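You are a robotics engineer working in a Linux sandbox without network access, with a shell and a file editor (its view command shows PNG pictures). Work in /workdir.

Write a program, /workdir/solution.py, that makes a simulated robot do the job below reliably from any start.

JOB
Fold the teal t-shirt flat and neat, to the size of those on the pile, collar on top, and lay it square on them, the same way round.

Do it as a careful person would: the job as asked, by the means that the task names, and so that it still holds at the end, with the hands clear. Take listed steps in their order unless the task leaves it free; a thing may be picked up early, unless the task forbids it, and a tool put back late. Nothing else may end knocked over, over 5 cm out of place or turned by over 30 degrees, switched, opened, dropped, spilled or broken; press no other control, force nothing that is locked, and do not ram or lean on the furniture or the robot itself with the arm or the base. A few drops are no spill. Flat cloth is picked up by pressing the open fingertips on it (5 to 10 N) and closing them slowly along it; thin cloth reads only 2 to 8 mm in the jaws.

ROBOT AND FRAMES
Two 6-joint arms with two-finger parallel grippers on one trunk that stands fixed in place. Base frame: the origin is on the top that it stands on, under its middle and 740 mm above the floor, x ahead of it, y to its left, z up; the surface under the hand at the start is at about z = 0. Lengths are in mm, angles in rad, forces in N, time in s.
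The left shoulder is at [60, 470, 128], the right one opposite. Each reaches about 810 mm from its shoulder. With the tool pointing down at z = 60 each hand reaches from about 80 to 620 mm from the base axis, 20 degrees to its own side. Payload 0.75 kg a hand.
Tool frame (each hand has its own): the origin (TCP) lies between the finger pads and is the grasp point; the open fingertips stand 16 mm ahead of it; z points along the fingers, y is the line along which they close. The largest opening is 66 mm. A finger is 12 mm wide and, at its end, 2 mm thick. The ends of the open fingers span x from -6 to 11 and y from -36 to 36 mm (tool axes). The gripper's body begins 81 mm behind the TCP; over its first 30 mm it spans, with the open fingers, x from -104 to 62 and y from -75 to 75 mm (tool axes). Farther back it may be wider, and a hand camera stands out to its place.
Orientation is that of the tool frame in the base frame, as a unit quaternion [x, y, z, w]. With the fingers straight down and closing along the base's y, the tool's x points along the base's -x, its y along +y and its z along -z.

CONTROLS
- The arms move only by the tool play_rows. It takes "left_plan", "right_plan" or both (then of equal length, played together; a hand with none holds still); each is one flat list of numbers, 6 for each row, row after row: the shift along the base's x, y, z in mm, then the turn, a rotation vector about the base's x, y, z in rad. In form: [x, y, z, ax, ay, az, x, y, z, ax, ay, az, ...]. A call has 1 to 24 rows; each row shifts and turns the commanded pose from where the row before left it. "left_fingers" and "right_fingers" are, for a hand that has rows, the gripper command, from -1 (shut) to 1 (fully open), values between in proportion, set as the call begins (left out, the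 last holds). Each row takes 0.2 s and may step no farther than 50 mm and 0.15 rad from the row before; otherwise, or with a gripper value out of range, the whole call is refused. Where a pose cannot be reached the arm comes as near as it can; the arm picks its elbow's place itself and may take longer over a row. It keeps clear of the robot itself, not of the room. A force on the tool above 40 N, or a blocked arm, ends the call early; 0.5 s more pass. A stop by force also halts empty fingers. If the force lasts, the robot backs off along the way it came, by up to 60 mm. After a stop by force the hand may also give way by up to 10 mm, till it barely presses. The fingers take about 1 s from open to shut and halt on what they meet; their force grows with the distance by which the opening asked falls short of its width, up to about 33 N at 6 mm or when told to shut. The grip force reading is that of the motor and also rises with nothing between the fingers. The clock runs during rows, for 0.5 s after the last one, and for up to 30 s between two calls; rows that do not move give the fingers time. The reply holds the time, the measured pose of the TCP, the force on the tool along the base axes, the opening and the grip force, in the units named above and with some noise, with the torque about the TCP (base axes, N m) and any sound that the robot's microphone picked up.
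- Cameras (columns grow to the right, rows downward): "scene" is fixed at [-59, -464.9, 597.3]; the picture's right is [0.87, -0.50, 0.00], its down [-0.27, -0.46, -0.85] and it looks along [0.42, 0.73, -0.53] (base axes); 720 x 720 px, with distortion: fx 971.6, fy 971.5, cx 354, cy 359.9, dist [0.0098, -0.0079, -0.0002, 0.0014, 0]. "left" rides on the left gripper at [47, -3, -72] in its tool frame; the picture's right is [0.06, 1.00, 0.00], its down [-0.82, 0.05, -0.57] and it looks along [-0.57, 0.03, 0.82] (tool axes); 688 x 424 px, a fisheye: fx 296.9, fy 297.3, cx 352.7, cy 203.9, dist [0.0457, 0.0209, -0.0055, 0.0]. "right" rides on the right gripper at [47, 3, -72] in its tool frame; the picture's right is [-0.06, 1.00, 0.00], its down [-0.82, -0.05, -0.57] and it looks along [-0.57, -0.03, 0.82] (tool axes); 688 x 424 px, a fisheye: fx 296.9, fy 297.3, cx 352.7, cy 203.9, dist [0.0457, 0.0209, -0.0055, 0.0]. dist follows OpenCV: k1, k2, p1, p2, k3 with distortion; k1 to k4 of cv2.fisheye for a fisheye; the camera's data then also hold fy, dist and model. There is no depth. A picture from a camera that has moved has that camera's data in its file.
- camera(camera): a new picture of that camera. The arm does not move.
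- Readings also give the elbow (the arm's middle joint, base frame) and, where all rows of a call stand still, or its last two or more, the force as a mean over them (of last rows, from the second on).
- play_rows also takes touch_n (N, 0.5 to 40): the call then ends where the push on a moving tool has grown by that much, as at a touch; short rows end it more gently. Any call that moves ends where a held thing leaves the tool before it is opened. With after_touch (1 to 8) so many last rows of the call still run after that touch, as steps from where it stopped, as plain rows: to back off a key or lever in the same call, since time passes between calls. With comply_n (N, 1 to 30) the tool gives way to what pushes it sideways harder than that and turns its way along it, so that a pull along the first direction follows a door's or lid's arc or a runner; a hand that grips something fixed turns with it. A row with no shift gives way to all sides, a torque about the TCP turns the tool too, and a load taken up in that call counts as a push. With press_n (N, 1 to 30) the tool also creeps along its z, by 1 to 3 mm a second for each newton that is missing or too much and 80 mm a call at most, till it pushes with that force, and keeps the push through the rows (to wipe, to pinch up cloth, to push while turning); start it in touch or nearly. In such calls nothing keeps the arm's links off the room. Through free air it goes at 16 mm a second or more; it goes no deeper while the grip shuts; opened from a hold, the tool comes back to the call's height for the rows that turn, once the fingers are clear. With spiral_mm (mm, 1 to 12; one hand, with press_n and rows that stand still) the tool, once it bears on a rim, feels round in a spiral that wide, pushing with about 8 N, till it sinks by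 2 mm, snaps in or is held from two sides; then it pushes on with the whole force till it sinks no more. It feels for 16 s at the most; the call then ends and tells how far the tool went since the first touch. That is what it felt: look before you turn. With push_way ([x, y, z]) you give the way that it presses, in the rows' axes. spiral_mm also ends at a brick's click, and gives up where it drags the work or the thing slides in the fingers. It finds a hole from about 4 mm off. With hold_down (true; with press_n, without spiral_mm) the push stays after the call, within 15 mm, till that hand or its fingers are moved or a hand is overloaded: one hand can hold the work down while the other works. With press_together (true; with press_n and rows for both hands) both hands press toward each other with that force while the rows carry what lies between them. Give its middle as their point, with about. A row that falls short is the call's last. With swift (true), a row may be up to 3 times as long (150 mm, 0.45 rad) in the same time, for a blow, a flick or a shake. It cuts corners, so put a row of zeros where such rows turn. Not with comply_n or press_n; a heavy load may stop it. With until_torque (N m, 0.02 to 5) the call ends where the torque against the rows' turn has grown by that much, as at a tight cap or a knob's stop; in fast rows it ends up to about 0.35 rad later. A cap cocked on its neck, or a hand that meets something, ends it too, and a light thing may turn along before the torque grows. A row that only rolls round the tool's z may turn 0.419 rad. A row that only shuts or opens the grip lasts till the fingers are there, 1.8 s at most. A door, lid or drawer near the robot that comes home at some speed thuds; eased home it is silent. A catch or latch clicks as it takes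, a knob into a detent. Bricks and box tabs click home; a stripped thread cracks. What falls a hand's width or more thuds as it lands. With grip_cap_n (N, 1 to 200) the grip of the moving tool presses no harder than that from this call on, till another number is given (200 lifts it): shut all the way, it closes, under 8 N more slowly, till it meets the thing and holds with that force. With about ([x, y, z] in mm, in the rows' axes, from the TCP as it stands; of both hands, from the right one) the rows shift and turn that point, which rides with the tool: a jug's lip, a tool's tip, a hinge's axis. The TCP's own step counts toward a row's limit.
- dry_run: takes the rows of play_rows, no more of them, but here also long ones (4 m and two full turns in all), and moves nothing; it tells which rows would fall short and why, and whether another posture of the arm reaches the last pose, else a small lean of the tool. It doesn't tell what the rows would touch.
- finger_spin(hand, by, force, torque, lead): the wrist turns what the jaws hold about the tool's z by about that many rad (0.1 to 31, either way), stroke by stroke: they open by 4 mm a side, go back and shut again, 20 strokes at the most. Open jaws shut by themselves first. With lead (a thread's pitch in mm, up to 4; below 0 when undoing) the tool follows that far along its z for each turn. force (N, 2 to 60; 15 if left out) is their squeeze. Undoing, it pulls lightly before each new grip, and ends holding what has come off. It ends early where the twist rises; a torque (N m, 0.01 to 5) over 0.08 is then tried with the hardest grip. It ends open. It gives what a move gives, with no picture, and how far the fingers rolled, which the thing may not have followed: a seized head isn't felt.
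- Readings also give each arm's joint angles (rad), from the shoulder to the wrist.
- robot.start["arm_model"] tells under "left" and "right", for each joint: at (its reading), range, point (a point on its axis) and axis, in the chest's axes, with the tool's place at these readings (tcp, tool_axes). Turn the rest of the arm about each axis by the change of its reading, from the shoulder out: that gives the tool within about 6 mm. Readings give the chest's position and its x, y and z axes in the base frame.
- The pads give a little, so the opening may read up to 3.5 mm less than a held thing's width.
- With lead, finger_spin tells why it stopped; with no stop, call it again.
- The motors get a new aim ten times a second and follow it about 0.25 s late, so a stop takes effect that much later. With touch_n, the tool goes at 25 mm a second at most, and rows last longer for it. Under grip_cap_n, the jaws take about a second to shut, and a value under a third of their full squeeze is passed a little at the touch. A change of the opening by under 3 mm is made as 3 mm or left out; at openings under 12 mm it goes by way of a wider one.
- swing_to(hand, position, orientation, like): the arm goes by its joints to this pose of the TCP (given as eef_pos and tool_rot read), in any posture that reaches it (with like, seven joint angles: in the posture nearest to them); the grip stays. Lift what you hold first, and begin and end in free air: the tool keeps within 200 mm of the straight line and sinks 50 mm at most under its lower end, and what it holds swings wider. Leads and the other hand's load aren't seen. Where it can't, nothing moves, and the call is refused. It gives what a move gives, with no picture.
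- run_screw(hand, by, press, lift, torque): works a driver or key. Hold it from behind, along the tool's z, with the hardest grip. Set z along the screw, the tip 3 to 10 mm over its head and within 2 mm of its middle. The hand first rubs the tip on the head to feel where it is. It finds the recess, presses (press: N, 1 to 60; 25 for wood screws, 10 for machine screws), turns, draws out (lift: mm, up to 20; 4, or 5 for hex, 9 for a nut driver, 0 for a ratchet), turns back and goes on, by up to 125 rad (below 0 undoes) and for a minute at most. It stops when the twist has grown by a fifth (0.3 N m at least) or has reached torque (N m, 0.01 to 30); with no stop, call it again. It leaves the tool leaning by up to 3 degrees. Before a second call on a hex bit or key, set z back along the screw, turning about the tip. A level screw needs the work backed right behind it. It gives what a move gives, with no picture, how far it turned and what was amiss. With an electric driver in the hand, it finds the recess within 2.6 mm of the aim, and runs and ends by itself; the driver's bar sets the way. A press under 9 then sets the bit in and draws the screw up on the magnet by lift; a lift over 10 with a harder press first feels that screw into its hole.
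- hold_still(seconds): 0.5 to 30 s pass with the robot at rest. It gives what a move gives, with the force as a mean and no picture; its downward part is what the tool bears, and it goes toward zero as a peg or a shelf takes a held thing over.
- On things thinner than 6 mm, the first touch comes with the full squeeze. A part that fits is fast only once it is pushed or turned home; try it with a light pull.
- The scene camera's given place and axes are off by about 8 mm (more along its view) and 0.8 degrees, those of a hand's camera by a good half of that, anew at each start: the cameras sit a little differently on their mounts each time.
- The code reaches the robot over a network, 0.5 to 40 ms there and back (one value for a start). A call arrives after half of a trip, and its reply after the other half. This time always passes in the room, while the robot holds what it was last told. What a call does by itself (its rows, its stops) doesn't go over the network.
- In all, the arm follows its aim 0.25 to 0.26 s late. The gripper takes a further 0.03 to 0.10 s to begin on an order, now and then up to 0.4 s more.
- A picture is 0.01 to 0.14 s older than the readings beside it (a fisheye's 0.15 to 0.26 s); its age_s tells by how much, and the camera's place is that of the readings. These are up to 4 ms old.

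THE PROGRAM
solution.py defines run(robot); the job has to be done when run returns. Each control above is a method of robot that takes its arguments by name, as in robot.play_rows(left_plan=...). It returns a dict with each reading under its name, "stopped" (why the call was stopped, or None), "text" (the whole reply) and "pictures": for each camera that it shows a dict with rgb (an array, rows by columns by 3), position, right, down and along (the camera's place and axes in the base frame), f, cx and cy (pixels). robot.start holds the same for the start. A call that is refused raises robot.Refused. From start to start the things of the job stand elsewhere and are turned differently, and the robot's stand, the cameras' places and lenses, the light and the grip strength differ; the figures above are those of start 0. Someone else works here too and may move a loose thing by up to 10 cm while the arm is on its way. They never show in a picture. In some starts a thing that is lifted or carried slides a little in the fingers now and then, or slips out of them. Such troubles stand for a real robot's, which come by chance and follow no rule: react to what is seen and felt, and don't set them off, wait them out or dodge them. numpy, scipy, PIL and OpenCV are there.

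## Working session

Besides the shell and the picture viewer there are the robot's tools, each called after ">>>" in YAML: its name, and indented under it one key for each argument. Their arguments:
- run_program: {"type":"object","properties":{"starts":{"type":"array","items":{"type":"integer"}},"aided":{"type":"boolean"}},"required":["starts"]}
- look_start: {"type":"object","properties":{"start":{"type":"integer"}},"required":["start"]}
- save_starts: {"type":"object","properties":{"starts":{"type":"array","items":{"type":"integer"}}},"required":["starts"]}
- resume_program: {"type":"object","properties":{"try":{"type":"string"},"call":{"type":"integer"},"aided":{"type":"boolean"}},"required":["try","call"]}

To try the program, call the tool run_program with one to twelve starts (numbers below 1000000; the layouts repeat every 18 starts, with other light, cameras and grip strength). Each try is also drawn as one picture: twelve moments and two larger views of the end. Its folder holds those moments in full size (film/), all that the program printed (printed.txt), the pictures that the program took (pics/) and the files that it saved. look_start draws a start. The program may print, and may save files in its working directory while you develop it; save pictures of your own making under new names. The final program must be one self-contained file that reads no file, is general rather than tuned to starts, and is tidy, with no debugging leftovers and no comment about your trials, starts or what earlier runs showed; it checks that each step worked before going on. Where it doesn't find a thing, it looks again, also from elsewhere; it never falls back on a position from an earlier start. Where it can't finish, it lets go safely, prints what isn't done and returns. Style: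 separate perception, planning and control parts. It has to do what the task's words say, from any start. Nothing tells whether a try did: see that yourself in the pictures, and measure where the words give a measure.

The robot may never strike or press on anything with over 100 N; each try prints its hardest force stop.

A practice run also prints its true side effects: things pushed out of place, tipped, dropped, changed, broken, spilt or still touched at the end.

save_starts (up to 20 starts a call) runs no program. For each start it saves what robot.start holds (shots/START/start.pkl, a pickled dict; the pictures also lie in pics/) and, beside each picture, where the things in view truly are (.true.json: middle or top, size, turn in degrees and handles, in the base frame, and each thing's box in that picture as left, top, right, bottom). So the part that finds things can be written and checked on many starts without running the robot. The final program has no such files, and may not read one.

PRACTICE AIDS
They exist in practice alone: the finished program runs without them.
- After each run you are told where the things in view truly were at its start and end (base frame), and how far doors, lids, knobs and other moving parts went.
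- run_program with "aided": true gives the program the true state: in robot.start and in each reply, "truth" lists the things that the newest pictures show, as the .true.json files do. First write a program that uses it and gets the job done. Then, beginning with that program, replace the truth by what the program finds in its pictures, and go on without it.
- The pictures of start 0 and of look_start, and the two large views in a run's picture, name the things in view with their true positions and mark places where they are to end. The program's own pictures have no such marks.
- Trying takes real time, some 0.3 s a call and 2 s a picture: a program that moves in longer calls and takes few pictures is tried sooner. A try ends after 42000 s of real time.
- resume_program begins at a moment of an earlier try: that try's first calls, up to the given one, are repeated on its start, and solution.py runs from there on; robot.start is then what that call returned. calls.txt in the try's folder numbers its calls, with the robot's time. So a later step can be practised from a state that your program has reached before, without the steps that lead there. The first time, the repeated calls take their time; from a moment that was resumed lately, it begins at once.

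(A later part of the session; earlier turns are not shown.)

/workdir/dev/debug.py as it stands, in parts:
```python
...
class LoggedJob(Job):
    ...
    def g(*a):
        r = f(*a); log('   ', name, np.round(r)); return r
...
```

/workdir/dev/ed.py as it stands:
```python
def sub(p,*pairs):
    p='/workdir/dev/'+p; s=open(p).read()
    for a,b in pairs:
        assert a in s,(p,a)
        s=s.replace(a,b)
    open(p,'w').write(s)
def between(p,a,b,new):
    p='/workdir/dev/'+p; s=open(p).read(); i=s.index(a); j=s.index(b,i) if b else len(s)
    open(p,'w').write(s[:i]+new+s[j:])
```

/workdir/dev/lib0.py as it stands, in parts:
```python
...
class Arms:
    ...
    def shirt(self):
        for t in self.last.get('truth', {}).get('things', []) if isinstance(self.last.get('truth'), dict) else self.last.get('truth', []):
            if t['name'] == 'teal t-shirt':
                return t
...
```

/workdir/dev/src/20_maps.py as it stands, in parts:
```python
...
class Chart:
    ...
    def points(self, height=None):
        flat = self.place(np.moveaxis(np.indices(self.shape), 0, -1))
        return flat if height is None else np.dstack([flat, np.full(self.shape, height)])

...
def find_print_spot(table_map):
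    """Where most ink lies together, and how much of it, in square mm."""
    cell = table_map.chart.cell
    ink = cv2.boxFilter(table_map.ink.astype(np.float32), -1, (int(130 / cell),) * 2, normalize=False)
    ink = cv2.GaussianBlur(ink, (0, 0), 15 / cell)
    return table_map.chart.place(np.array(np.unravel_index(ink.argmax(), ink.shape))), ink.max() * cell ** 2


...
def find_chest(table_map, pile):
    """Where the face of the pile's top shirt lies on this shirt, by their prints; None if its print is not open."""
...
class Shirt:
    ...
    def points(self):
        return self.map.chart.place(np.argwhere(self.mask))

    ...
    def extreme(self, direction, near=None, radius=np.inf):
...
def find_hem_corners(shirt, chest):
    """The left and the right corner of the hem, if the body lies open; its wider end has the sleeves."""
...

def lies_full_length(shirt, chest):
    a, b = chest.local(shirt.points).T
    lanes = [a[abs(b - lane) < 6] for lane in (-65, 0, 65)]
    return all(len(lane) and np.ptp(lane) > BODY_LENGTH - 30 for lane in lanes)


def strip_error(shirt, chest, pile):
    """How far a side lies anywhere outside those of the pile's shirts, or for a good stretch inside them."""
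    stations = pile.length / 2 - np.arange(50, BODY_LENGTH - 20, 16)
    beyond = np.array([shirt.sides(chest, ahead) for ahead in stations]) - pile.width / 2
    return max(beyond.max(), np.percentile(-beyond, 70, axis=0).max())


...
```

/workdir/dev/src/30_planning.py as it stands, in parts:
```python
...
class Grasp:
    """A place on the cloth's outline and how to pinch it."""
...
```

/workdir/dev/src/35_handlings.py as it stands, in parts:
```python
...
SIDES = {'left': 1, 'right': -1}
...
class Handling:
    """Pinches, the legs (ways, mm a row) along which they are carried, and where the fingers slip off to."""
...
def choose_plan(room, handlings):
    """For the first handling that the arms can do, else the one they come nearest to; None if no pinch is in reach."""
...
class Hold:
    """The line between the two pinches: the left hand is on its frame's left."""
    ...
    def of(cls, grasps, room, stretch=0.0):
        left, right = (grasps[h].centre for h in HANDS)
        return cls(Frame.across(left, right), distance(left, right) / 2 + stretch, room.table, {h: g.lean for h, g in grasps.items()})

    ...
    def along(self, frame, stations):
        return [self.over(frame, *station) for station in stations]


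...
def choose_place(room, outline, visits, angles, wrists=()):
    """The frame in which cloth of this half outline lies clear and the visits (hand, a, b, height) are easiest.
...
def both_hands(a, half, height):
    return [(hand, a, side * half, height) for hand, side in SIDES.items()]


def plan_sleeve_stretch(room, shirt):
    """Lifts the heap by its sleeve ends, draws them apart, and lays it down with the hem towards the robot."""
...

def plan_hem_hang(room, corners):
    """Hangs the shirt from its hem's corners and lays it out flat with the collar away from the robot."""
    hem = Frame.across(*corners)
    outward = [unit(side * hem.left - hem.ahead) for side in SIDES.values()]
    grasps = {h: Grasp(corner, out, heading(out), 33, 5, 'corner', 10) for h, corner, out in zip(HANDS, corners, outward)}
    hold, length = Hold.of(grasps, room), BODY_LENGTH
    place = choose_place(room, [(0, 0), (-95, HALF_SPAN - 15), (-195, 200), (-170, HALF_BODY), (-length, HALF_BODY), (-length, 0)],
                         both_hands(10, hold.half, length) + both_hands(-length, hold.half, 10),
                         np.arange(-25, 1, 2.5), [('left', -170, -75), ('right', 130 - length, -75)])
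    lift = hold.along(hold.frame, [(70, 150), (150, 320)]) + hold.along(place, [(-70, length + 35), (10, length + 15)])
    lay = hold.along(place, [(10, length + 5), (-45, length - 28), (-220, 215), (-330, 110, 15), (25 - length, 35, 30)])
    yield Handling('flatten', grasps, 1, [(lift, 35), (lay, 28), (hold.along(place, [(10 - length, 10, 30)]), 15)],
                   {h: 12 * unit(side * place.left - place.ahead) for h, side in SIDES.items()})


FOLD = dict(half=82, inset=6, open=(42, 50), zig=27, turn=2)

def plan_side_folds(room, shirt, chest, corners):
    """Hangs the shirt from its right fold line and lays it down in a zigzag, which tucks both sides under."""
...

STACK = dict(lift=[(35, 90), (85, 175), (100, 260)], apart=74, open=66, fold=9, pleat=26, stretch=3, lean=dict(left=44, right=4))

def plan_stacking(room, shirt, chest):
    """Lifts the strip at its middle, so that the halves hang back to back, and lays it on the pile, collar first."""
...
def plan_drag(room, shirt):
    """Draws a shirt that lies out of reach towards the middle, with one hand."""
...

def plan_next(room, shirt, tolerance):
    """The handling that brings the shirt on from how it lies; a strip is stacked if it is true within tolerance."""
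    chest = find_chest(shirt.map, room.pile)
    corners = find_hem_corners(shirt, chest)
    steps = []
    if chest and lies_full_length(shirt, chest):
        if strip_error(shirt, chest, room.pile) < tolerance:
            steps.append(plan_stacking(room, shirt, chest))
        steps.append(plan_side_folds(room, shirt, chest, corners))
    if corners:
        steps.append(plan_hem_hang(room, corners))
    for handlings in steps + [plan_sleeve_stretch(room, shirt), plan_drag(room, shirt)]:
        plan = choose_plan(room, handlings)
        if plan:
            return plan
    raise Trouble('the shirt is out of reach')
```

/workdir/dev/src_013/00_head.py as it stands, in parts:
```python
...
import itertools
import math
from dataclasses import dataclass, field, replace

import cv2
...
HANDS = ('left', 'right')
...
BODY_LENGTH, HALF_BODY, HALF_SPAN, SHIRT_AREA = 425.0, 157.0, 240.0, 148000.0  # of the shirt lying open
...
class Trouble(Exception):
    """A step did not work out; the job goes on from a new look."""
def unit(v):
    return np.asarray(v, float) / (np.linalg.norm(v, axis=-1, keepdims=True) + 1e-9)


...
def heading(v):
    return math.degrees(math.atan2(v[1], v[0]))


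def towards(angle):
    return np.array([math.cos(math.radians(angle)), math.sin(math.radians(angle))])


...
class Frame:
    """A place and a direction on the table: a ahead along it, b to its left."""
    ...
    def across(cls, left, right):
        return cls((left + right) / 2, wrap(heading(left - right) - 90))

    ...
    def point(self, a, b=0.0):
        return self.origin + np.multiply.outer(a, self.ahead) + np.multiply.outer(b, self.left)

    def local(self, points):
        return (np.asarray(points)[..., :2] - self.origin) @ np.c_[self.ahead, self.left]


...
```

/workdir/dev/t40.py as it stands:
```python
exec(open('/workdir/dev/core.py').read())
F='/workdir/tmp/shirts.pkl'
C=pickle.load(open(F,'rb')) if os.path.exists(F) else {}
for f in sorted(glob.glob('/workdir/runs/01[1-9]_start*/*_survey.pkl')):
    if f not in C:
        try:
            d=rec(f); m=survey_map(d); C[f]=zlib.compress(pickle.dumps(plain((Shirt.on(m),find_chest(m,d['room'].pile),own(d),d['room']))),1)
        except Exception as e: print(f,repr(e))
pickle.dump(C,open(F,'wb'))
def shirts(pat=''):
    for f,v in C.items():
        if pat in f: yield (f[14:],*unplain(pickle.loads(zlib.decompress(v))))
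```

```bash
cd /workdir/dev; cat > /tmp/p.py <<'E'
exec(open('/workdir/dev/ed.py').read())
S='src/'
sub(S+'00_head.py',("import math\n","import math\nfrom contextlib import suppress\n"))
between(S+'35_handlings.py','def plan_hem_hang','FOLD = dict','''def plan_flattening(room, shirt, corners):
    """Hangs the shirt from a left and a right corner and lays it out flat, ending with them near the robot."""
    edge = Frame.across(*corners)
    inward = np.sign(edge.local(shirt.points.mean(0))[0])
    outward = [unit(side * edge.left - inward * edge.ahead) for side in SIDES.values()]
    grasps = {h: Grasp(corner, out, heading(out), 33, 5, 'corner', 10) for h, corner, out in zip(HANDS, corners, outward)}
    hold, length = Hold.of(grasps, room), BODY_LENGTH
    place = choose_place(room, [(0, 0), (-95, HALF_SPAN - 15), (-195, 200), (-170, HALF_BODY), (-length, HALF_BODY), (-length, 0)],
                         both_hands(20, hold.half, length) + both_hands(-length, hold.half, 10),
                         np.arange(-25, 1, 2.5), [('left', -170, -75), ('right', 130 - length, -75)])
    lift = hold.along(hold.frame, [(70 * inward, 150), (150 * inward, 320)])
    lift += hold.along(place, [(-70, length + 35), (20, length + 15)])
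    lay = hold.along(place, [(20, length + 3), (-35, length - 30), (-220, 215), (-335, 110, 15), (20 - length, 35, 30)])
    yield Handling('flatten', grasps, 1, [(lift, 35), (lay, 28), (hold.along(place, [(5 - length, 10, 30)]), 15)],
                   {h: 12 * unit(side * place.left - place.ahead) for h, side in SIDES.items()})


''')
between(S+'35_handlings.py','def plan_next',None,'''def next_steps(room, shirt, tolerance):
    """What would bring the shirt on from how it lies, the best first; a strip is stacked if true within tolerance."""
    chest = find_chest(shirt.map, room.pile)
    corners = find_hem_corners(shirt, chest)
    if chest and abs(chest.angle) < 35 and lies_full_length(shirt, chest):
        if strip_error(shirt, chest, room.pile) < tolerance:
            yield plan_stacking(room, shirt, chest)
        yield plan_side_folds(room, shirt, chest, corners)
    if corners:
        hem = Frame.across(*corners)
        if -30 < hem.angle < 110 and lies_face_down(shirt):  # hung from its right side, it is turned like a page
            yield plan_flattening(room, shirt, [shirt.extreme(towards(hem.angle - 35)), corners[1]])
        yield plan_flattening(room, shirt, corners if abs(hem.angle) < 110 else corners[::-1])
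    yield plan_sleeve_stretch(room, shirt)
    yield plan_drag(room, shirt)


def plan_next(room, shirt, tolerance):
    for handlings in next_steps(room, shirt, tolerance):
        with suppress(Trouble):
            plan = choose_plan(room, handlings)
            if plan:
                return plan
    raise Trouble('the shirt is out of reach')
''')
sub(S+'35_handlings.py',("FOLD = dict(half=82, inset=6, open=(42, 50), zig=27, turn=2)","FOLD = dict(half=86, inset=6, open=(42, 50), zig=27, turn=0)"),("apart=74","apart=94"))
sub(S+'20_maps.py',("(-65, 0, 65)","(-45, 0, 45)"),
("def lies_full_length",'''def lies_face_down(shirt):
    return shirt.area > 0.8 * SHIRT_AREA and find_print_spot(shirt.map)[1] < 500


def lies_full_length'''),
('''    """How far a side lies anywhere outside those of the pile's shirts, or for a good stretch inside them."""''','''    """How far a side lies anywhere outside those of the pile's shirts, or for long inside them, or how they bulge."""'''),
("    return max(beyond.max(), np.percentile(-beyond, 70, axis=0).max())\n","    bulge = (beyond[len(beyond) // 2] - (beyond[0] + beyond[-1]) / 2).sum()\n    return max(beyond.max(), np.percentile(-beyond, 70, axis=0).max(), 1.5 * bulge)\n"))
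E
python3 /tmp/p.py; cat > /tmp/a.py <<'E'
exec(open('/workdir/dev/t40.py').read())
E=[]
for f,s,c,t,room in shirts('K_survey'):
    if c: E.append((round(strip_error(s,c,room.pile)),f[:3],lies_full_length(s,c)))
print([(a,b) for a,b,_ in sorted(E)[-14:]],[e for e in E if not e[2]])
for f,s,c,t,room in list(shirts('013_start'))+list(shirts('012_start')):
    if '006_B' in f:
        P=plan_next(room,s,0); print(int(f.split('/')[0][9:])%18,P.handling.name,round(P.cost),end=' | ')
print()
for f,s,c,t,room in shirts('014_start'):
    if int(f.split('/')[1][:3])>13 and s.area>.72*SHIRT_AREA:
        P=plan_next(room,s,0); co=find_hem_corners(s,c); print(f[9:21],f'{s.area/SHIRT_AREA:.2f}',t['lies_open'],lies_face_down(s),co and round(Frame.across(*co).angle),P.handling.name,round(P.cost),[g.point.round().tolist() for g in P.handling.grasps.values()])
E
python3 /tmp/a.py
```

```text
[(22, '014'), (23, '012'), (24, '011'), (24, '014'), (26, '014'), (26, '014'), (27, '014'), (27, '014'), (28, '011'), (31, '014'), (33, '014'), (34, '011'), (41, '013'), (49, '014')] [(49, '014', False)]
6 flatten 747 | 16 flatten 573 | 7 flatten 727 | 1 flatten 726 | 2 flatten 695 | 3 flatten 584 | 11 flatten 653 | 0 flatten 662 | 5 flatten 773 | 12 flatten 632 | 9 flatten 587 | 15 flatten 606 | 
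144020/019_J 0.75 0.75 False 62 flatten 918 [[89.0, 44.0], [327.0, -85.0]]
144020/022_J 0.72 0.71 False 165 flatten 750 [[506.0, 213.0], [441.0, -29.0]]
144020/028_J 0.75 0.76 False None stretch 264 [[549.0, 130.0], [98.0, 78.0]]
144020/034_J 0.90 0.89 True -100 stretch 261 [[176.0, 281.0], [518.0, -41.0]]
144020/040_J 0.89 0.88 True 143 stretch 329 [[560.0, 124.0], [109.0, 10.0]]
144020/046_J 0.87 0.85 True -175 flatten 881 [[501.0, 244.0], [522.0, -2.0]]
144020/052_J 0.85 0.85 True 75 flatten 891 [[101.0, -8.0], [411.0, -93.0]]
144020/055_J 0.95 0.94 True 65 flatten 877 [[91.0, -23.0], [367.0, -153.0]]
144020/058_J 0.93 0.91 True -11 flatten 780 [[172.0, 289.0], [113.0, -16.0]]
319722/019_J 0.89 0.87 False 57 flatten 994 [[95.0, 16.0], [307.0, -123.0]]
319722/032_J 0.85 0.84 True 135 stretch 354 [[550.0, 135.0], [96.0, 55.0]]
319722/038_J 0.89 0.87 True -100 stretch 306 [[177.0, 290.0], [521.0, -35.0]]
319722/041_B 0.72 0.71 False -21 flatten 716 [[312.0, 320.0], [198.0, 29.0]]
319722/044_J 0.90 0.88 True 144 stretch 354 [[558.0, 146.0], [116.0, 12.0]]
319722/050_J 0.87 0.87 True -98 stretch 304 [[165.0, 287.0], [501.0, -24.0]]
319722/056_J 0.92 0.91 True 75 flatten 913 [[548.0, 179.0], [422.0, -89.0]]
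319722/059_J 0.96 0.95 True 60 flatten 922 [[103.0, -7.0], [351.0, -151.0]]
883937/025_J 0.87 0.86 True -88 stretch 296 [[133.0, 239.0], [511.0, -2.0]]
883937/040_J 0.92 0.91 False 151 flatten 672 [[538.0, 135.0], [397.0, -115.0]]
883937/049_J 0.81 0.8 True -7 flatten 693 [[127.0, 250.0], [89.0, -61.0]]
883937/052_J 0.80 0.8 True -5 flatten 681 [[123.0, 247.0], [94.0, -61.0]]
883937/055_J 0.84 0.83 True -6 flatten 709 [[112.0, 250.0], [81.0, -59.0]]
883937/058_J 0.84 0.83 True -4 flatten 707 [[108.0, 249.0], [86.0, -55.0]]
908886/023_J 0.93 0.91 False -76 stretch 232 [[399.0, 321.0], [114.0, -70.0]]
908886/029_J 0.88 0.87 True -164 flatten 749 [[445.0, 275.0], [523.0, 10.0]]
```

```bash
cd /workdir/dev && wc -l src/*.py && cat src/00_head.py src/05_arm.py src/10_cameras.py
```

```text
   96 src/00_head.py
   46 src/05_arm.py
  151 src/10_cameras.py
  313 src/20_maps.py
  220 src/30_planning.py
  222 src/35_handlings.py
   83 src/40_control.py
  162 src/45_skills.py
   60 src/48_job.py
 1353 total
"""Fold the crumpled t-shirt like those on the pile and lay it on them.

Lengths are in mm, angles in degrees, all in the base frame unless said otherwise.
"""
import itertools
import math
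from contextlib import suppress
from dataclasses import dataclass, field, replace

import cv2
import numpy as np
from scipy import ndimage
from scipy.optimize import least_squares
from scipy.spatial.transform import Rotation as Rot

HANDS = ('left', 'right')
TIP = 16.0  # the fingertips stand this far ahead of the TCP
UP = np.array([0.0, 0.0, 1.0])
BODY_LENGTH, HALF_BODY, HALF_SPAN, SHIRT_AREA = 425.0, 157.0, 240.0, 148000.0  # of the shirt lying open
FOLDED_HEIGHT = 22.0


class Trouble(Exception):
    """A step did not work out; the job goes on from a new look."""


def unit(v):
    return np.asarray(v, float) / (np.linalg.norm(v, axis=-1, keepdims=True) + 1e-9)


def dot(a, b):
    return (a * b).sum(-1)


def heading(v):
    return math.degrees(math.atan2(v[1], v[0]))


def towards(angle):
    return np.array([math.cos(math.radians(angle)), math.sin(math.radians(angle))])


def left_of(v):
    return np.array([-v[1], v[0]])


def wrap(angle):
    return (angle + 180) % 360 - 180


def distance(a, b):
    return float(np.linalg.norm(np.subtract(a, b)))


@dataclass
class Frame:
    """A place and a direction on the table: a ahead along it, b to its left."""
    origin: np.ndarray
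    angle: float

    @classmethod
    def across(cls, left, right):
        return cls((left + right) / 2, wrap(heading(left - right) - 90))

    @property
    def ahead(self):
        return towards(self.angle)

    @property
    def left(self):
        return left_of(self.ahead)

    def point(self, a, b=0.0):
        return self.origin + np.multiply.outer(a, self.ahead) + np.multiply.outer(b, self.left)

    def local(self, points):
        return (np.asarray(points)[..., :2] - self.origin) @ np.c_[self.ahead, self.left]


@dataclass
class Pile:
    """The top shirt of the pile; its frame lies in its middle and points to the collar."""
    frame: Frame
    length: float
    width: float
    top: float
    look: np.ndarray = None


@dataclass
class Room:
    """What is known of the surroundings; the wall's frame lies at its foot and points into it."""
    table: float = 0.0
    wall: Frame = field(default_factory=lambda: Frame(np.array([530.0, 0.0]), 0.0))
    pile: Pile = None



# ---------------------------------------------------------------- the arms' geometry

SHOULDER = {'left': np.array([60.0, 470.0, 128.0]), 'right': np.array([60.0, -470.0, 128.0])}
UPPER_ARM, FOREARM, WRIST = 305.9, 300.0, 199.8
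SOFTNESS = np.radians([0.35, 0.23]) / 1000  # of shoulder and elbow, in rad per N mm
FRICTION = np.array([1700.0, 850.0])  # N mm
HAND_WEIGHT = 7.0  # N


def arm_links(hand, tcp, fingers):
    """Elbow, wrist and the elbow's axis, for TCP places and directions of the fingers."""
    wrist = tcp - WRIST * fingers
    reach = wrist - SHOULDER[hand]
    span = np.clip(np.linalg.norm(reach, axis=-1, keepdims=True), 50, UPPER_ARM + FOREARM - 0.01)
    along = (UPPER_ARM ** 2 - FOREARM ** 2 + span ** 2) / (2 * span)
    hinge = unit(np.cross(UP, reach))
    elbow = SHOULDER[hand] + along * unit(reach) + np.sqrt(UPPER_ARM ** 2 - along ** 2) * np.cross(unit(reach), hinge)
    return elbow, wrist, hinge


def turn_joints(hand, tcp, tool, angles):
    """Where the tool gets to when the six joints turn on by these angles."""
    fingers = tool.apply(UP)
    elbow, wrist, hinge = arm_links(hand, tcp, fingers)
    forearm = unit(wrist - elbow)
    joints = [(SHOULDER[hand], UP), (SHOULDER[hand], hinge), (elbow, hinge),
              (wrist, forearm), (wrist, unit(np.cross(forearm, fingers))), (wrist, fingers)]
    for (point, axis), angle in zip(joints[::-1], angles[::-1]):
        turn = Rot.from_rotvec(axis * angle, degrees=True)
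        tcp, tool = point + turn.apply(tcp - point), turn * tool
    return tcp, tool


def trailing(hand, tcp, fingers, force):
    """How far the tool will lie off its command along a track; force is the reading where the track begins."""
    elbow, wrist, hinge = arm_links(hand, tcp, fingers)
    joints = np.stack([np.broadcast_to(SHOULDER[hand], elbow.shape), elbow], 1)
    wrist_levers, tcp_levers = (np.cross(hinge[:, None], p[:, None] - joints) for p in (wrist, tcp))
    upper, fore = unit(elbow - SHOULDER[hand]), unit(wrist - elbow)
    angles = np.c_[np.arctan2(dot(upper, np.cross(hinge, UP)), upper[:, 2]), np.arccos(dot(upper, fore))]
    torques = [wrist_levers[0] @ force]
    for turn in np.diff(angles, axis=0):
        torques.append(np.clip(torques[-1] - turn / SOFTNESS, -FRICTION, FRICTION))
    return np.einsum('nj,nji->ni', SOFTNESS * (torques - HAND_WEIGHT * wrist_levers[..., 2]), tcp_levers)

# ---------------------------------------------------------------- perception: cameras

FINGER_CORNERS = np.array([[6.0, -33.5, TIP], [6.0, 33.5, TIP]])  # of the open fingers, in tool axes
LENS_RADIUS = 330.0  # px
CLOTH = 0.17  # the shirt's teal lies about 0.4 above the table's


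@dataclass
class View:
    """A hand camera's picture, with the camera's pose and the tool's."""
    hand: str
    rgb: np.ndarray
    position: np.ndarray
    axes: np.ndarray
    lens: dict
    tcp: np.ndarray
    tool: Rot
    clear: np.ndarray = None

    @classmethod
    def of(cls, hand, picture, tcp, tool):
        lens = {k: picture[k] for k in ('f', 'fy', 'cx', 'cy', 'dist')}
        axes = np.array([picture[k] for k in ('right', 'down', 'along')])
        return cls(hand, picture['rgb'], np.array(picture['position']), axes, lens, tcp, tool)

    def pixels(self, points):
        x, y, z = np.moveaxis((points - self.position) @ self.axes.T, -1, 0)
        out = np.hypot(x, y) + 1e-9
        angle = np.minimum(np.arctan2(out, z), 1.4)
        scale = angle * np.polyval(np.r_[self.lens['dist'][::-1], 1], angle ** 2) / out
        return np.stack([self.lens['f'] * x * scale + self.lens['cx'], self.lens['fy'] * y * scale + self.lens['cy']], -1)

    def sample(self, image, points):
        uv = self.pixels(points).astype(np.float32)
        return cv2.remap(image, uv[..., 0], uv[..., 1], cv2.INTER_LINEAR)


@dataclass
class Mount:
    """What is learnt about a hand's camera and the arm that carries it."""
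    clear: np.ndarray  # the pixels that the fingers leave free
    tint: float  # the table's tealness
    shift: np.ndarray  # of the camera, in tool axes
    turn: np.ndarray = field(default_factory=lambda: np.zeros(3))  # of the camera, in tool axes
    offsets: np.ndarray = field(default_factory=lambda: np.zeros(6))  # of the joints from their readings

    def corrected(self, view):
        tcp, tool = turn_joints(view.hand, view.tcp, view.tool, self.offsets)
        to_tool = view.tool.inv()
        return replace(view, position=tcp + tool.apply(to_tool.apply(view.position - view.tcp) + self.shift),
                       axes=(tool * Rot.from_rotvec(self.turn, degrees=True) * to_tool).apply(view.axes),
                       tcp=tcp, tool=tool, clear=self.clear)


def tealness(rgb):
    red, green = rgb[..., 0].astype(np.float32), rgb[..., 1].astype(np.float32)
    return (green - red) / (green + red + 15)


def find_mount(views):
    """Measures the mount by the fingertips: they are what stays dark in all views of one camera."""
    first = views[0]
    greens = [cv2.GaussianBlur(v.rgb[..., 1].astype(np.float32), (0, 0), 0.7) for v in views]
    light = np.max([g / np.median(g[20:260, 270:440]) for g in greens], 0)
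    corners = first.tcp + first.tool.apply(FINGER_CORNERS)
    row, col = np.indices(light.shape)
    clear = (np.hypot(col - first.lens['cx'], row - first.lens['cy']) < LENS_RADIUS).astype(np.uint8)
    seen = []
    for (u, v), outward in zip(first.pixels(corners), (-1, 1)):
        near = np.hypot(col - u - 10 * outward, row - v - 10) < 48
        level = np.mean(np.percentile(light[near], [12, 60]))
        labels, _ = ndimage.label(ndimage.binary_opening(near & (light < level), iterations=1))
        finger = labels == 1 + np.argmax(np.bincount(labels.ravel())[1:])
        reach = np.where(finger, -row - 0.7 * outward * col, -np.inf)
        corner = np.array(np.unravel_index(reach.argmax(), reach.shape)[::-1], float)
        seen.append(corner)
        outline = np.array([[-5, -6], [-10, 28], [38, 300], [400, 300], [400, 48], [145, 46]]) * [outward, 1] + corner
        cv2.fillPoly(clear, [outline.astype(np.int32)], 0)

    def misses(shift):
        return np.r_[(first.pixels(corners - first.tool.apply(shift)) - seen).ravel(), shift / 4]

    table = np.concatenate([tealness(v.rgb)[20:260, 270:440].ravel() for v in views])
    return Mount(clear, float(np.median(table[table < 0.12])), least_squares(misses, np.zeros(3)).x)


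def landmarks(view, height=30.0):
    """Small features of a view, as their rough places and their descriptors."""
    chart = Chart.around(Frame(np.array([250.0, 0.0]), 0.0), 720, 1000, 1.0)
    points = chart.points(height)
    grey = view.sample(cv2.cvtColor(view.rgb, cv2.COLOR_RGB2GRAY), points)
    usable = cv2.erode(view.sample(view.clear, points), np.ones((9, 9)))
    sift = cv2.SIFT_create(contrastThreshold=0.008)
    spots = list({(round(k.pt[0]), round(k.pt[1])): k for k in sift.detect(grey, usable)}.values())
    for spot in spots:
        spot.angle = 0
    spots, descriptors = sift.compute(grey, spots)
    places = chart.place(np.array([k.pt[::-1] for k in spots]).reshape(-1, 2))
    return np.c_[places, np.full(len(places), height)], descriptors


def match_landmarks(views):
    """Pairs of rays (in their cameras' axes) that show the same feature, with the numbers of their views."""
    found = [landmarks(v) for v in views]
    rays = [unit(places - v.position) @ v.axes.T for v, (places, _) in zip(views, found)]
    pairs = []
    for (i, (places_i, looks_i)), (j, (places_j, looks_j)) in itertools.combinations(enumerate(found), 2):
        if distance(views[i].position, views[j].position) < 50 or min(len(places_i), len(places_j)) < 2:
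            continue
        for best, second in cv2.BFMatcher().knnMatch(looks_i, looks_j, k=2):
            if best.distance < 0.7 * second.distance and distance(places_i[best.queryIdx], places_j[best.trainIdx]) < 110:
                pairs.append((i, j, rays[i][best.queryIdx], rays[j][best.trainIdx]))
    if len(pairs) < 40:
        raise Trouble('the views have too little in common')
    return [np.array(column) for column in zip(*pairs)]


def cross_rays(views, pairs):
    """By how many pixels each pair of rays misses, and where they come closest."""
    first, second, rays_a, rays_b = pairs
    eyes, axes = np.array([v.position for v in views]), np.array([v.axes for v in views])
    a, b = np.einsum('ni,nij->nj', rays_a, axes[first]), np.einsum('ni,nij->nj', rays_b, axes[second])
    base = eyes[second] - eyes[first]
    miss = 150 * (dot(unit(np.cross(a, base)), b) - dot(unit(np.cross(b, base)), a))
    cos = dot(a, b)
    depth = (dot(base, a) - cos * dot(base, b)) / (1 - cos ** 2 + 1e-9)
    return miss, eyes[first] + a * depth[:, None]


def adjust_mounts(views, mounts):
    """The mounts with which the views agree best, and the places of the features in them."""
    pairs = match_landmarks([mounts[v.hand].corrected(v) for v in views])
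    likely = np.array([0.5, 0.5, 0.5, 1.0, 0.5, 0.5, 2.5, 2.5, 2.5])

    def adjusted(x):
        return {h: replace(mounts[h], turn=e[:3], offsets=e[3:]) for h, e in zip(HANDS, x.reshape(2, -1) * likely)}

    def crossed(x):
        trial = adjusted(x)
        return cross_rays([trial[v.hand].corrected(v) for v in views], pairs)

    def residuals(x, scale):
        miss = crossed(x)[0]
        return np.r_[np.sign(miss) * np.sqrt(np.log1p((miss / scale) ** 2)), x]

    x = np.zeros(2 * len(likely))
    for scale in (10, 4, 2, 1):
        x = least_squares(residuals, x, args=(scale,), max_nfev=8).x
    miss, places = crossed(x)
    return adjusted(x), places[abs(miss) < 1]
```

```bash
cd /workdir/dev && cat src/20_maps.py
```

```text
# ---------------------------------------------------------------- perception: the table from above

LOOK_CELL = 2.0  # of the picture that is kept of the pile's print
WHOLE_PRINT = 0.7  # the least match of a print that lies open


@dataclass
class Chart:
    """A grid over the table; its rows run back from the frame's origin, its columns to the right."""
    frame: Frame
    shape: tuple
    cell: float

    @classmethod
    def around(cls, frame, length, width, cell):
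        shape = int(length / cell) | 1, int(width / cell) | 1
        return cls(Frame(frame.point(shape[0] // 2 * cell, shape[1] // 2 * cell), frame.angle), shape, cell)

    def place(self, index):
        return self.frame.point(-self.cell * index[..., 0], -self.cell * index[..., 1])

    def points(self, height=None):
        flat = self.place(np.moveaxis(np.indices(self.shape), 0, -1))
        return flat if height is None else np.dstack([flat, np.full(self.shape, height)])

    def sample(self, image, points):
        index = (-self.frame.local(points) / self.cell).astype(np.float32)
        values = ndimage.map_coordinates(image.astype(np.float32), np.moveaxis(index, -1, 0).reshape(2, -1), order=1)
        return values.reshape(index.shape[:-1])

    def disc(self, radius):
        size = int(2 * radius / self.cell) | 1
        return cv2.getStructuringElement(cv2.MORPH_ELLIPSE, (size, size))


TABLE_CHART = Chart.around(Frame(np.array([310.0, 40.0]), 0.0), 760, 1000, 2.0)


@dataclass
class Map:
    """A chart filled from pictures: their colours, how teal they are, and where anything was seen."""
    chart: Chart
    rgb: np.ndarray
    teal: np.ndarray
    known: np.ndarray

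    @property
    def plain(self):
        """Cloth without print."""
        return self.known & (cv2.GaussianBlur(self.teal, (0, 0), 0.7) > CLOTH)

    @property
    def cloth(self):
        """Cloth, with the print on it."""
        return ndimage.binary_fill_holes(cv2.morphologyEx(self.plain.astype(np.uint8), cv2.MORPH_OPEN, self.chart.disc(1.5)))

    @property
    def ink(self):
        return self.cloth & self.known & (self.teal < CLOTH)


def hide_pile(view, room):
    """The view's clear pixels without those that the pile covers."""
    pile, clear = room.pile, view.clear.copy()
    a, b = pile.length / 2 + 14, pile.width / 2 + 14
    steps = np.linspace(-1, 1, 7)
    rim = np.concatenate([pile.frame.point(a * steps, s * b) for s in (-1, 1)] +
                         [pile.frame.point(s * a, b * steps) for s in (-1, 1)])
    box = np.concatenate([np.c_[rim, np.full(len(rim), z)] for z in (room.table, pile.top)])
    box = box[unit(box - view.position) @ view.axes[2] > 0.25]
    if len(box) > 2:
        cv2.fillConvexPoly(clear, cv2.convexHull(view.pixels(box).astype(np.int32)), 0)
    return clear


def draw_map(views, mounts, chart, height, room=None):
    """Each cell is taken from the view that sees it most steeply; with room, the pile and the wall are left out."""
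    points = chart.points(height)
    rgb, teal, best = np.zeros(chart.shape + (3,), np.uint8), np.zeros(chart.shape, np.float32), np.zeros(chart.shape)
    for view in views:
        clear = hide_pile(view, room) if room else view.clear
        steep = unit(view.position - points)[..., 2] * (view.sample(clear * 255, points) > 250)
        take = steep > best
        best[take] = steep[take]
        rgb[take] = view.sample(view.rgb, points)[take]
        teal[take] = tealness(rgb[take]) - mounts[view.hand].tint
    known = best > 0.3
    if room:
        known &= room.wall.local(points)[..., 0] < 5
    return Map(chart, rgb, teal * known, known)


def blob(mask, seed=None):
    """The connected part of mask that is largest, or that holds most of seed."""
    labels, count = ndimage.label(mask)
    sizes = np.bincount(labels[mask if seed is None else mask & seed], minlength=count + 1)
    if not sizes.any():
        raise Trouble('no cloth in view')
    return labels == sizes.argmax()


def find_wall(table_map):
    """The foot of the partition: the straight line beyond which the table's colour turns darker and bluer."""
    rgb = cv2.GaussianBlur(table_map.rgb.astype(np.float32), (0, 0), 1) + 10
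    blue = np.log(rgb[..., 2]) - 2 * np.log(rgb[..., 0])
    usable = cv2.erode((table_map.known & (table_map.teal < 0.25)).astype(np.uint8), table_map.chart.disc(6))
    ahead, along = np.meshgrid(np.arange(460.0, 720, 2), np.arange(-400.0, 450, 5), indexing='ij')
    best = (0.0, None)
    for angle in np.arange(-20, 20.1, 0.5):
        points = Frame(np.zeros(2), angle).point(ahead, along)
        value, valid = table_map.chart.sample(blue, points), table_map.chart.sample(usable, points) > 0.99
        step = (np.clip(value[5:] - value[:-5], -0.4, 0.4) * (valid[5:] & valid[:-5])).sum(1)
        if step.max() > best[0]:
            best = step.max(), Frame(towards(angle) * (ahead[step.argmax(), 0] + 5), angle)
    return best[1] if best[0] > 4 else None


def spread_of(mask, chart, frame):
    """Back, front, right and left edge of mask in frame; a side is where most of its length lies."""
    a, b = frame.local(chart.place(np.argwhere(mask))).T
    back, front = np.percentile(a, [0.3, 99.7])
    middle = (a > back + 0.2 * (front - back)) & (a < front - 0.2 * (front - back))
    right, left = np.percentile(b[middle], [1, 99]) + np.array([-0.01, 0.01]) * np.ptp(b[middle])
    return back, front, right, left


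def mirror_axis(mask, chart, angles):
    """The frame about whose axis mask is most nearly symmetric, and the part of it that is."""
    points = chart.place(np.argwhere(mask))[::3]

    def mirrored(angle):
        frame = Frame(points.mean(0), angle)
        a, b = frame.local(points).T
        return frame, chart.sample(mask, frame.point(a, -b)).mean()

    return max(map(mirrored, angles), key=lambda m: m[1])


def find_print_spot(table_map):
    """Where most ink lies together, and how much of it, in square mm."""
    cell = table_map.chart.cell
    ink = cv2.boxFilter(table_map.ink.astype(np.float32), -1, (int(130 / cell),) * 2, normalize=False)
    ink = cv2.GaussianBlur(ink, (0, 0), 15 / cell)
    return table_map.chart.place(np.array(np.unravel_index(ink.argmax(), ink.shape))), ink.max() * cell ** 2


def find_folded(top_map, top):
    """The folded shirt whose print shows whole; the print lies off its middle, away from the collar."""
    chart = top_map.chart
    spot, amount = find_print_spot(top_map)
    if amount < 1800:
        raise Trouble('no folded shirt in view')
    ink = top_map.ink & (np.linalg.norm(chart.points() - spot, axis=-1) < 95)
    cloth = top_map.cloth.astype(np.uint8)
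    core = blob(cv2.morphologyEx(cloth, cv2.MORPH_OPEN, chart.disc(45)) > 0, ink)
    shirt = blob((cv2.dilate(core.astype(np.uint8), chart.disc(26)) & cloth) > 0, ink)
    rough = heading(chart.place(np.argwhere(shirt)).mean(0) - chart.place(np.argwhere(ink)).mean(0))
    frame, _ = mirror_axis(shirt, chart, rough + np.arange(-20, 20.1, 0.5))
    back, front, right, left = spread_of(shirt, chart, frame)
    frame = Frame(frame.point((back + front) / 2, (right + left) / 2), frame.angle)
    look = chart.sample(ink, Chart.around(frame, front - back, left - right, LOOK_CELL).points())
    return Pile(frame, front - back, left - right, top, look)


def find_pile(views, mounts, features):
    """The pile, roughly; its height is that of the features on its print."""
    spot = find_print_spot(draw_map(views, mounts, TABLE_CHART, 50))[0]
    heights = features[np.linalg.norm(features[:, :2] - spot, axis=1) < 70, 2]
    if len(heights) < 5:
        raise Trouble('the height of the pile does not show')
    top = float(np.median(heights))
    return find_folded(draw_map(views, mounts, Chart.around(Frame(spot, 0), 400, 400, 1.5), top), top)


def find_chest(table_map, pile):
    """Where the face of the pile's top shirt lies on this shirt, by their prints; None if its print is not open."""
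    spot, amount = find_print_spot(table_map)
    if amount < 500:
        return None
    ink = cv2.GaussianBlur(table_map.ink.astype(np.float32), (0, 0), 2 / table_map.chart.cell)
    model = cv2.GaussianBlur(pile.look, (0, 0), 2 / LOOK_CELL)

    def match(angle):
        chart = Chart.around(Frame(spot, angle), pile.length + 200, pile.width + 140, LOOK_CELL)
        scores = cv2.matchTemplate(table_map.chart.sample(ink, chart.points()), model, cv2.TM_CCORR)
        index = np.array(np.unravel_index(scores.argmax(), scores.shape)) + np.array(model.shape) // 2
        return scores.max() / (model ** 2).sum(), Frame(chart.place(index), wrap(angle))

    rough = max(map(match, np.arange(0, 360, 6.0)), key=lambda m: m[0])[1].angle
    score, frame = max(map(match, rough + np.arange(-5, 5.1, 1)), key=lambda m: m[0])
    return frame if score > WHOLE_PRINT else None


@dataclass
class Shirt:
    """The loose shirt as it lies."""
    map: Map
    mask: np.ndarray

    @classmethod
    def on(cls, table_map):
        mask = blob(table_map.cloth)
        if mask.sum() * table_map.chart.cell ** 2 < 8000:
            raise Trouble('the shirt is not in view')
        return cls(table_map, mask)

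    @property
    def points(self):
        return self.map.chart.place(np.argwhere(self.mask))

    @property
    def area(self):
        return self.mask.sum() * self.map.chart.cell ** 2

    def extreme(self, direction, near=None, radius=np.inf):
        points = self.points
        if near is not None:
            points = points[np.linalg.norm(points - near, axis=1) < radius]
        if not len(points):
            raise Trouble('no cloth where a corner should be')
        reach = points @ direction
        return points[reach > reach.max() - 2].mean(0)

    def edge(self, near, outward, radius):
        """Where the line through near leaves the cloth in the direction outward."""
        line = near + np.arange(-radius, radius, 0.5)[:, None] * outward
        inside = np.flatnonzero(self.map.chart.sample(self.mask, line) > 0.5)
        if not len(inside) or inside[-1] == len(line) - 1:
            raise Trouble('no edge where one should be')
        return line[inside[-1]]

    def lobe(self, corner, radius=30.0):
        points = self.points
        return points[np.linalg.norm(points - corner, axis=1) < radius].mean(0)

    def sides(self, frame, ahead):
        """How far it reaches to the left and to the right of frame's axis, so far ahead."""
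        a, b = frame.local(self.points).T
        across = b[abs(a - ahead) < 8]
        return np.array([across.max(initial=0), -across.min(initial=0)])

    def rear_corners(self, frame):
        return [self.extreme(unit(side * frame.left - frame.ahead)) for side in (1, -1)]


def find_sleeve_ends(shirt):
    """In a heap the sleeves trail to either side of the chest, which the print marks; else its farthest ends serve."""
    chart, points = shirt.map.chart, shirt.points
    ink = cv2.morphologyEx(shirt.mask.astype(np.uint8), cv2.MORPH_CLOSE, chart.disc(5)) & (shirt.map.teal < CLOTH) > 0
    if ink.sum() * chart.cell ** 2 > 60 and shirt.area < 0.35 * SHIRT_AREA:
        trail = heading(points.mean(0) - np.median(chart.place(np.argwhere(ink)), 0))
        angles = trail - 65, trail + 65
    else:
        longest = max(range(0, 180, 5), key=lambda angle: np.ptp(points @ towards(angle)))
        angles = longest, longest + 180
    return [shirt.lobe(shirt.extreme(towards(angle))) for angle in angles]


def find_hem_corners(shirt, chest):
    """The left and the right corner of the hem, if the body lies open; its wider end has the sleeves."""
    frame = chest
    if not chest:
        frame, symmetry = mirror_axis(shirt.mask, shirt.map.chart, np.arange(0, 180, 2.0))
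        if symmetry < 0.85 or shirt.area < 0.5 * SHIRT_AREA:
            return None
        if sum(frame.local(shirt.extreme(side * frame.left))[0] for side in (1, -1)) < 0:
            frame = Frame(frame.origin, frame.angle - 180)
    corners = shirt.rear_corners(frame)
    return corners if 1.3 * HALF_BODY < distance(*corners) < 2.25 * HALF_BODY else None


def lies_face_down(shirt):
    return shirt.area > 0.8 * SHIRT_AREA and find_print_spot(shirt.map)[1] < 500


def lies_full_length(shirt, chest):
    a, b = chest.local(shirt.points).T
    lanes = [a[abs(b - lane) < 6] for lane in (-45, 0, 45)]
    return all(len(lane) and np.ptp(lane) > BODY_LENGTH - 30 for lane in lanes)


def strip_error(shirt, chest, pile):
    """How far a side lies anywhere outside those of the pile's shirts, or for long inside them, or how they bulge."""
    stations = pile.length / 2 - np.arange(50, BODY_LENGTH - 20, 16)
    beyond = np.array([shirt.sides(chest, ahead) for ahead in stations]) - pile.width / 2
    bulge = (beyond[len(beyond) // 2] - (beyond[0] + beyond[-1]) / 2).sum()
    return max(beyond.max(), np.percentile(-beyond, 70, axis=0).max(), 1.5 * bulge)


def stacking_error(top_map, chest, pile):
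    """How far the shirt on the pile is off its corners, or any cloth beyond its edges."""
    half = np.array([pile.length, pile.width]) / 2
    corners = (half * [[1, 1], [1, -1], [-1, 1], [-1, -1]]).T
    off = abs(pile.frame.local(chest.point(*corners)) - corners.T).max()
    return max(off, (abs(pile.frame.local(Shirt.on(top_map).points)) - half).max())


def find_shift(before, now):
    """How far the cloth in the close map now lies from where the map before has it, and the part that still differs."""
    margin = 45
    chart = now.chart
    wide = Chart(Frame(chart.frame.point(margin, margin), chart.frame.angle),
                 tuple(n + 2 * int(margin / chart.cell) for n in chart.shape), chart.cell)
    was_known = before.chart.sample(before.known, wide.points())
    was = before.chart.sample(before.plain, wide.points()) * was_known
    cloth, bare = now.plain.astype(np.float32), (now.known & ~now.plain).astype(np.float32)
    differ = cv2.matchTemplate(was, bare, cv2.TM_CCORR) + cv2.matchTemplate(was_known - was, cloth, cv2.TM_CCORR)
    differ /= np.maximum(cv2.matchTemplate(was_known, cloth + bare, cv2.TM_CCORR), 1)
    shifts = np.moveaxis(np.indices(differ.shape), 0, -1) * chart.cell - margin
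    index = np.unravel_index((differ + 2e-5 * (shifts ** 2).sum(-1)).argmin(), differ.shape)
    return Frame(np.zeros(2), chart.frame.angle).point(*shifts[index]), float(differ[index])
```

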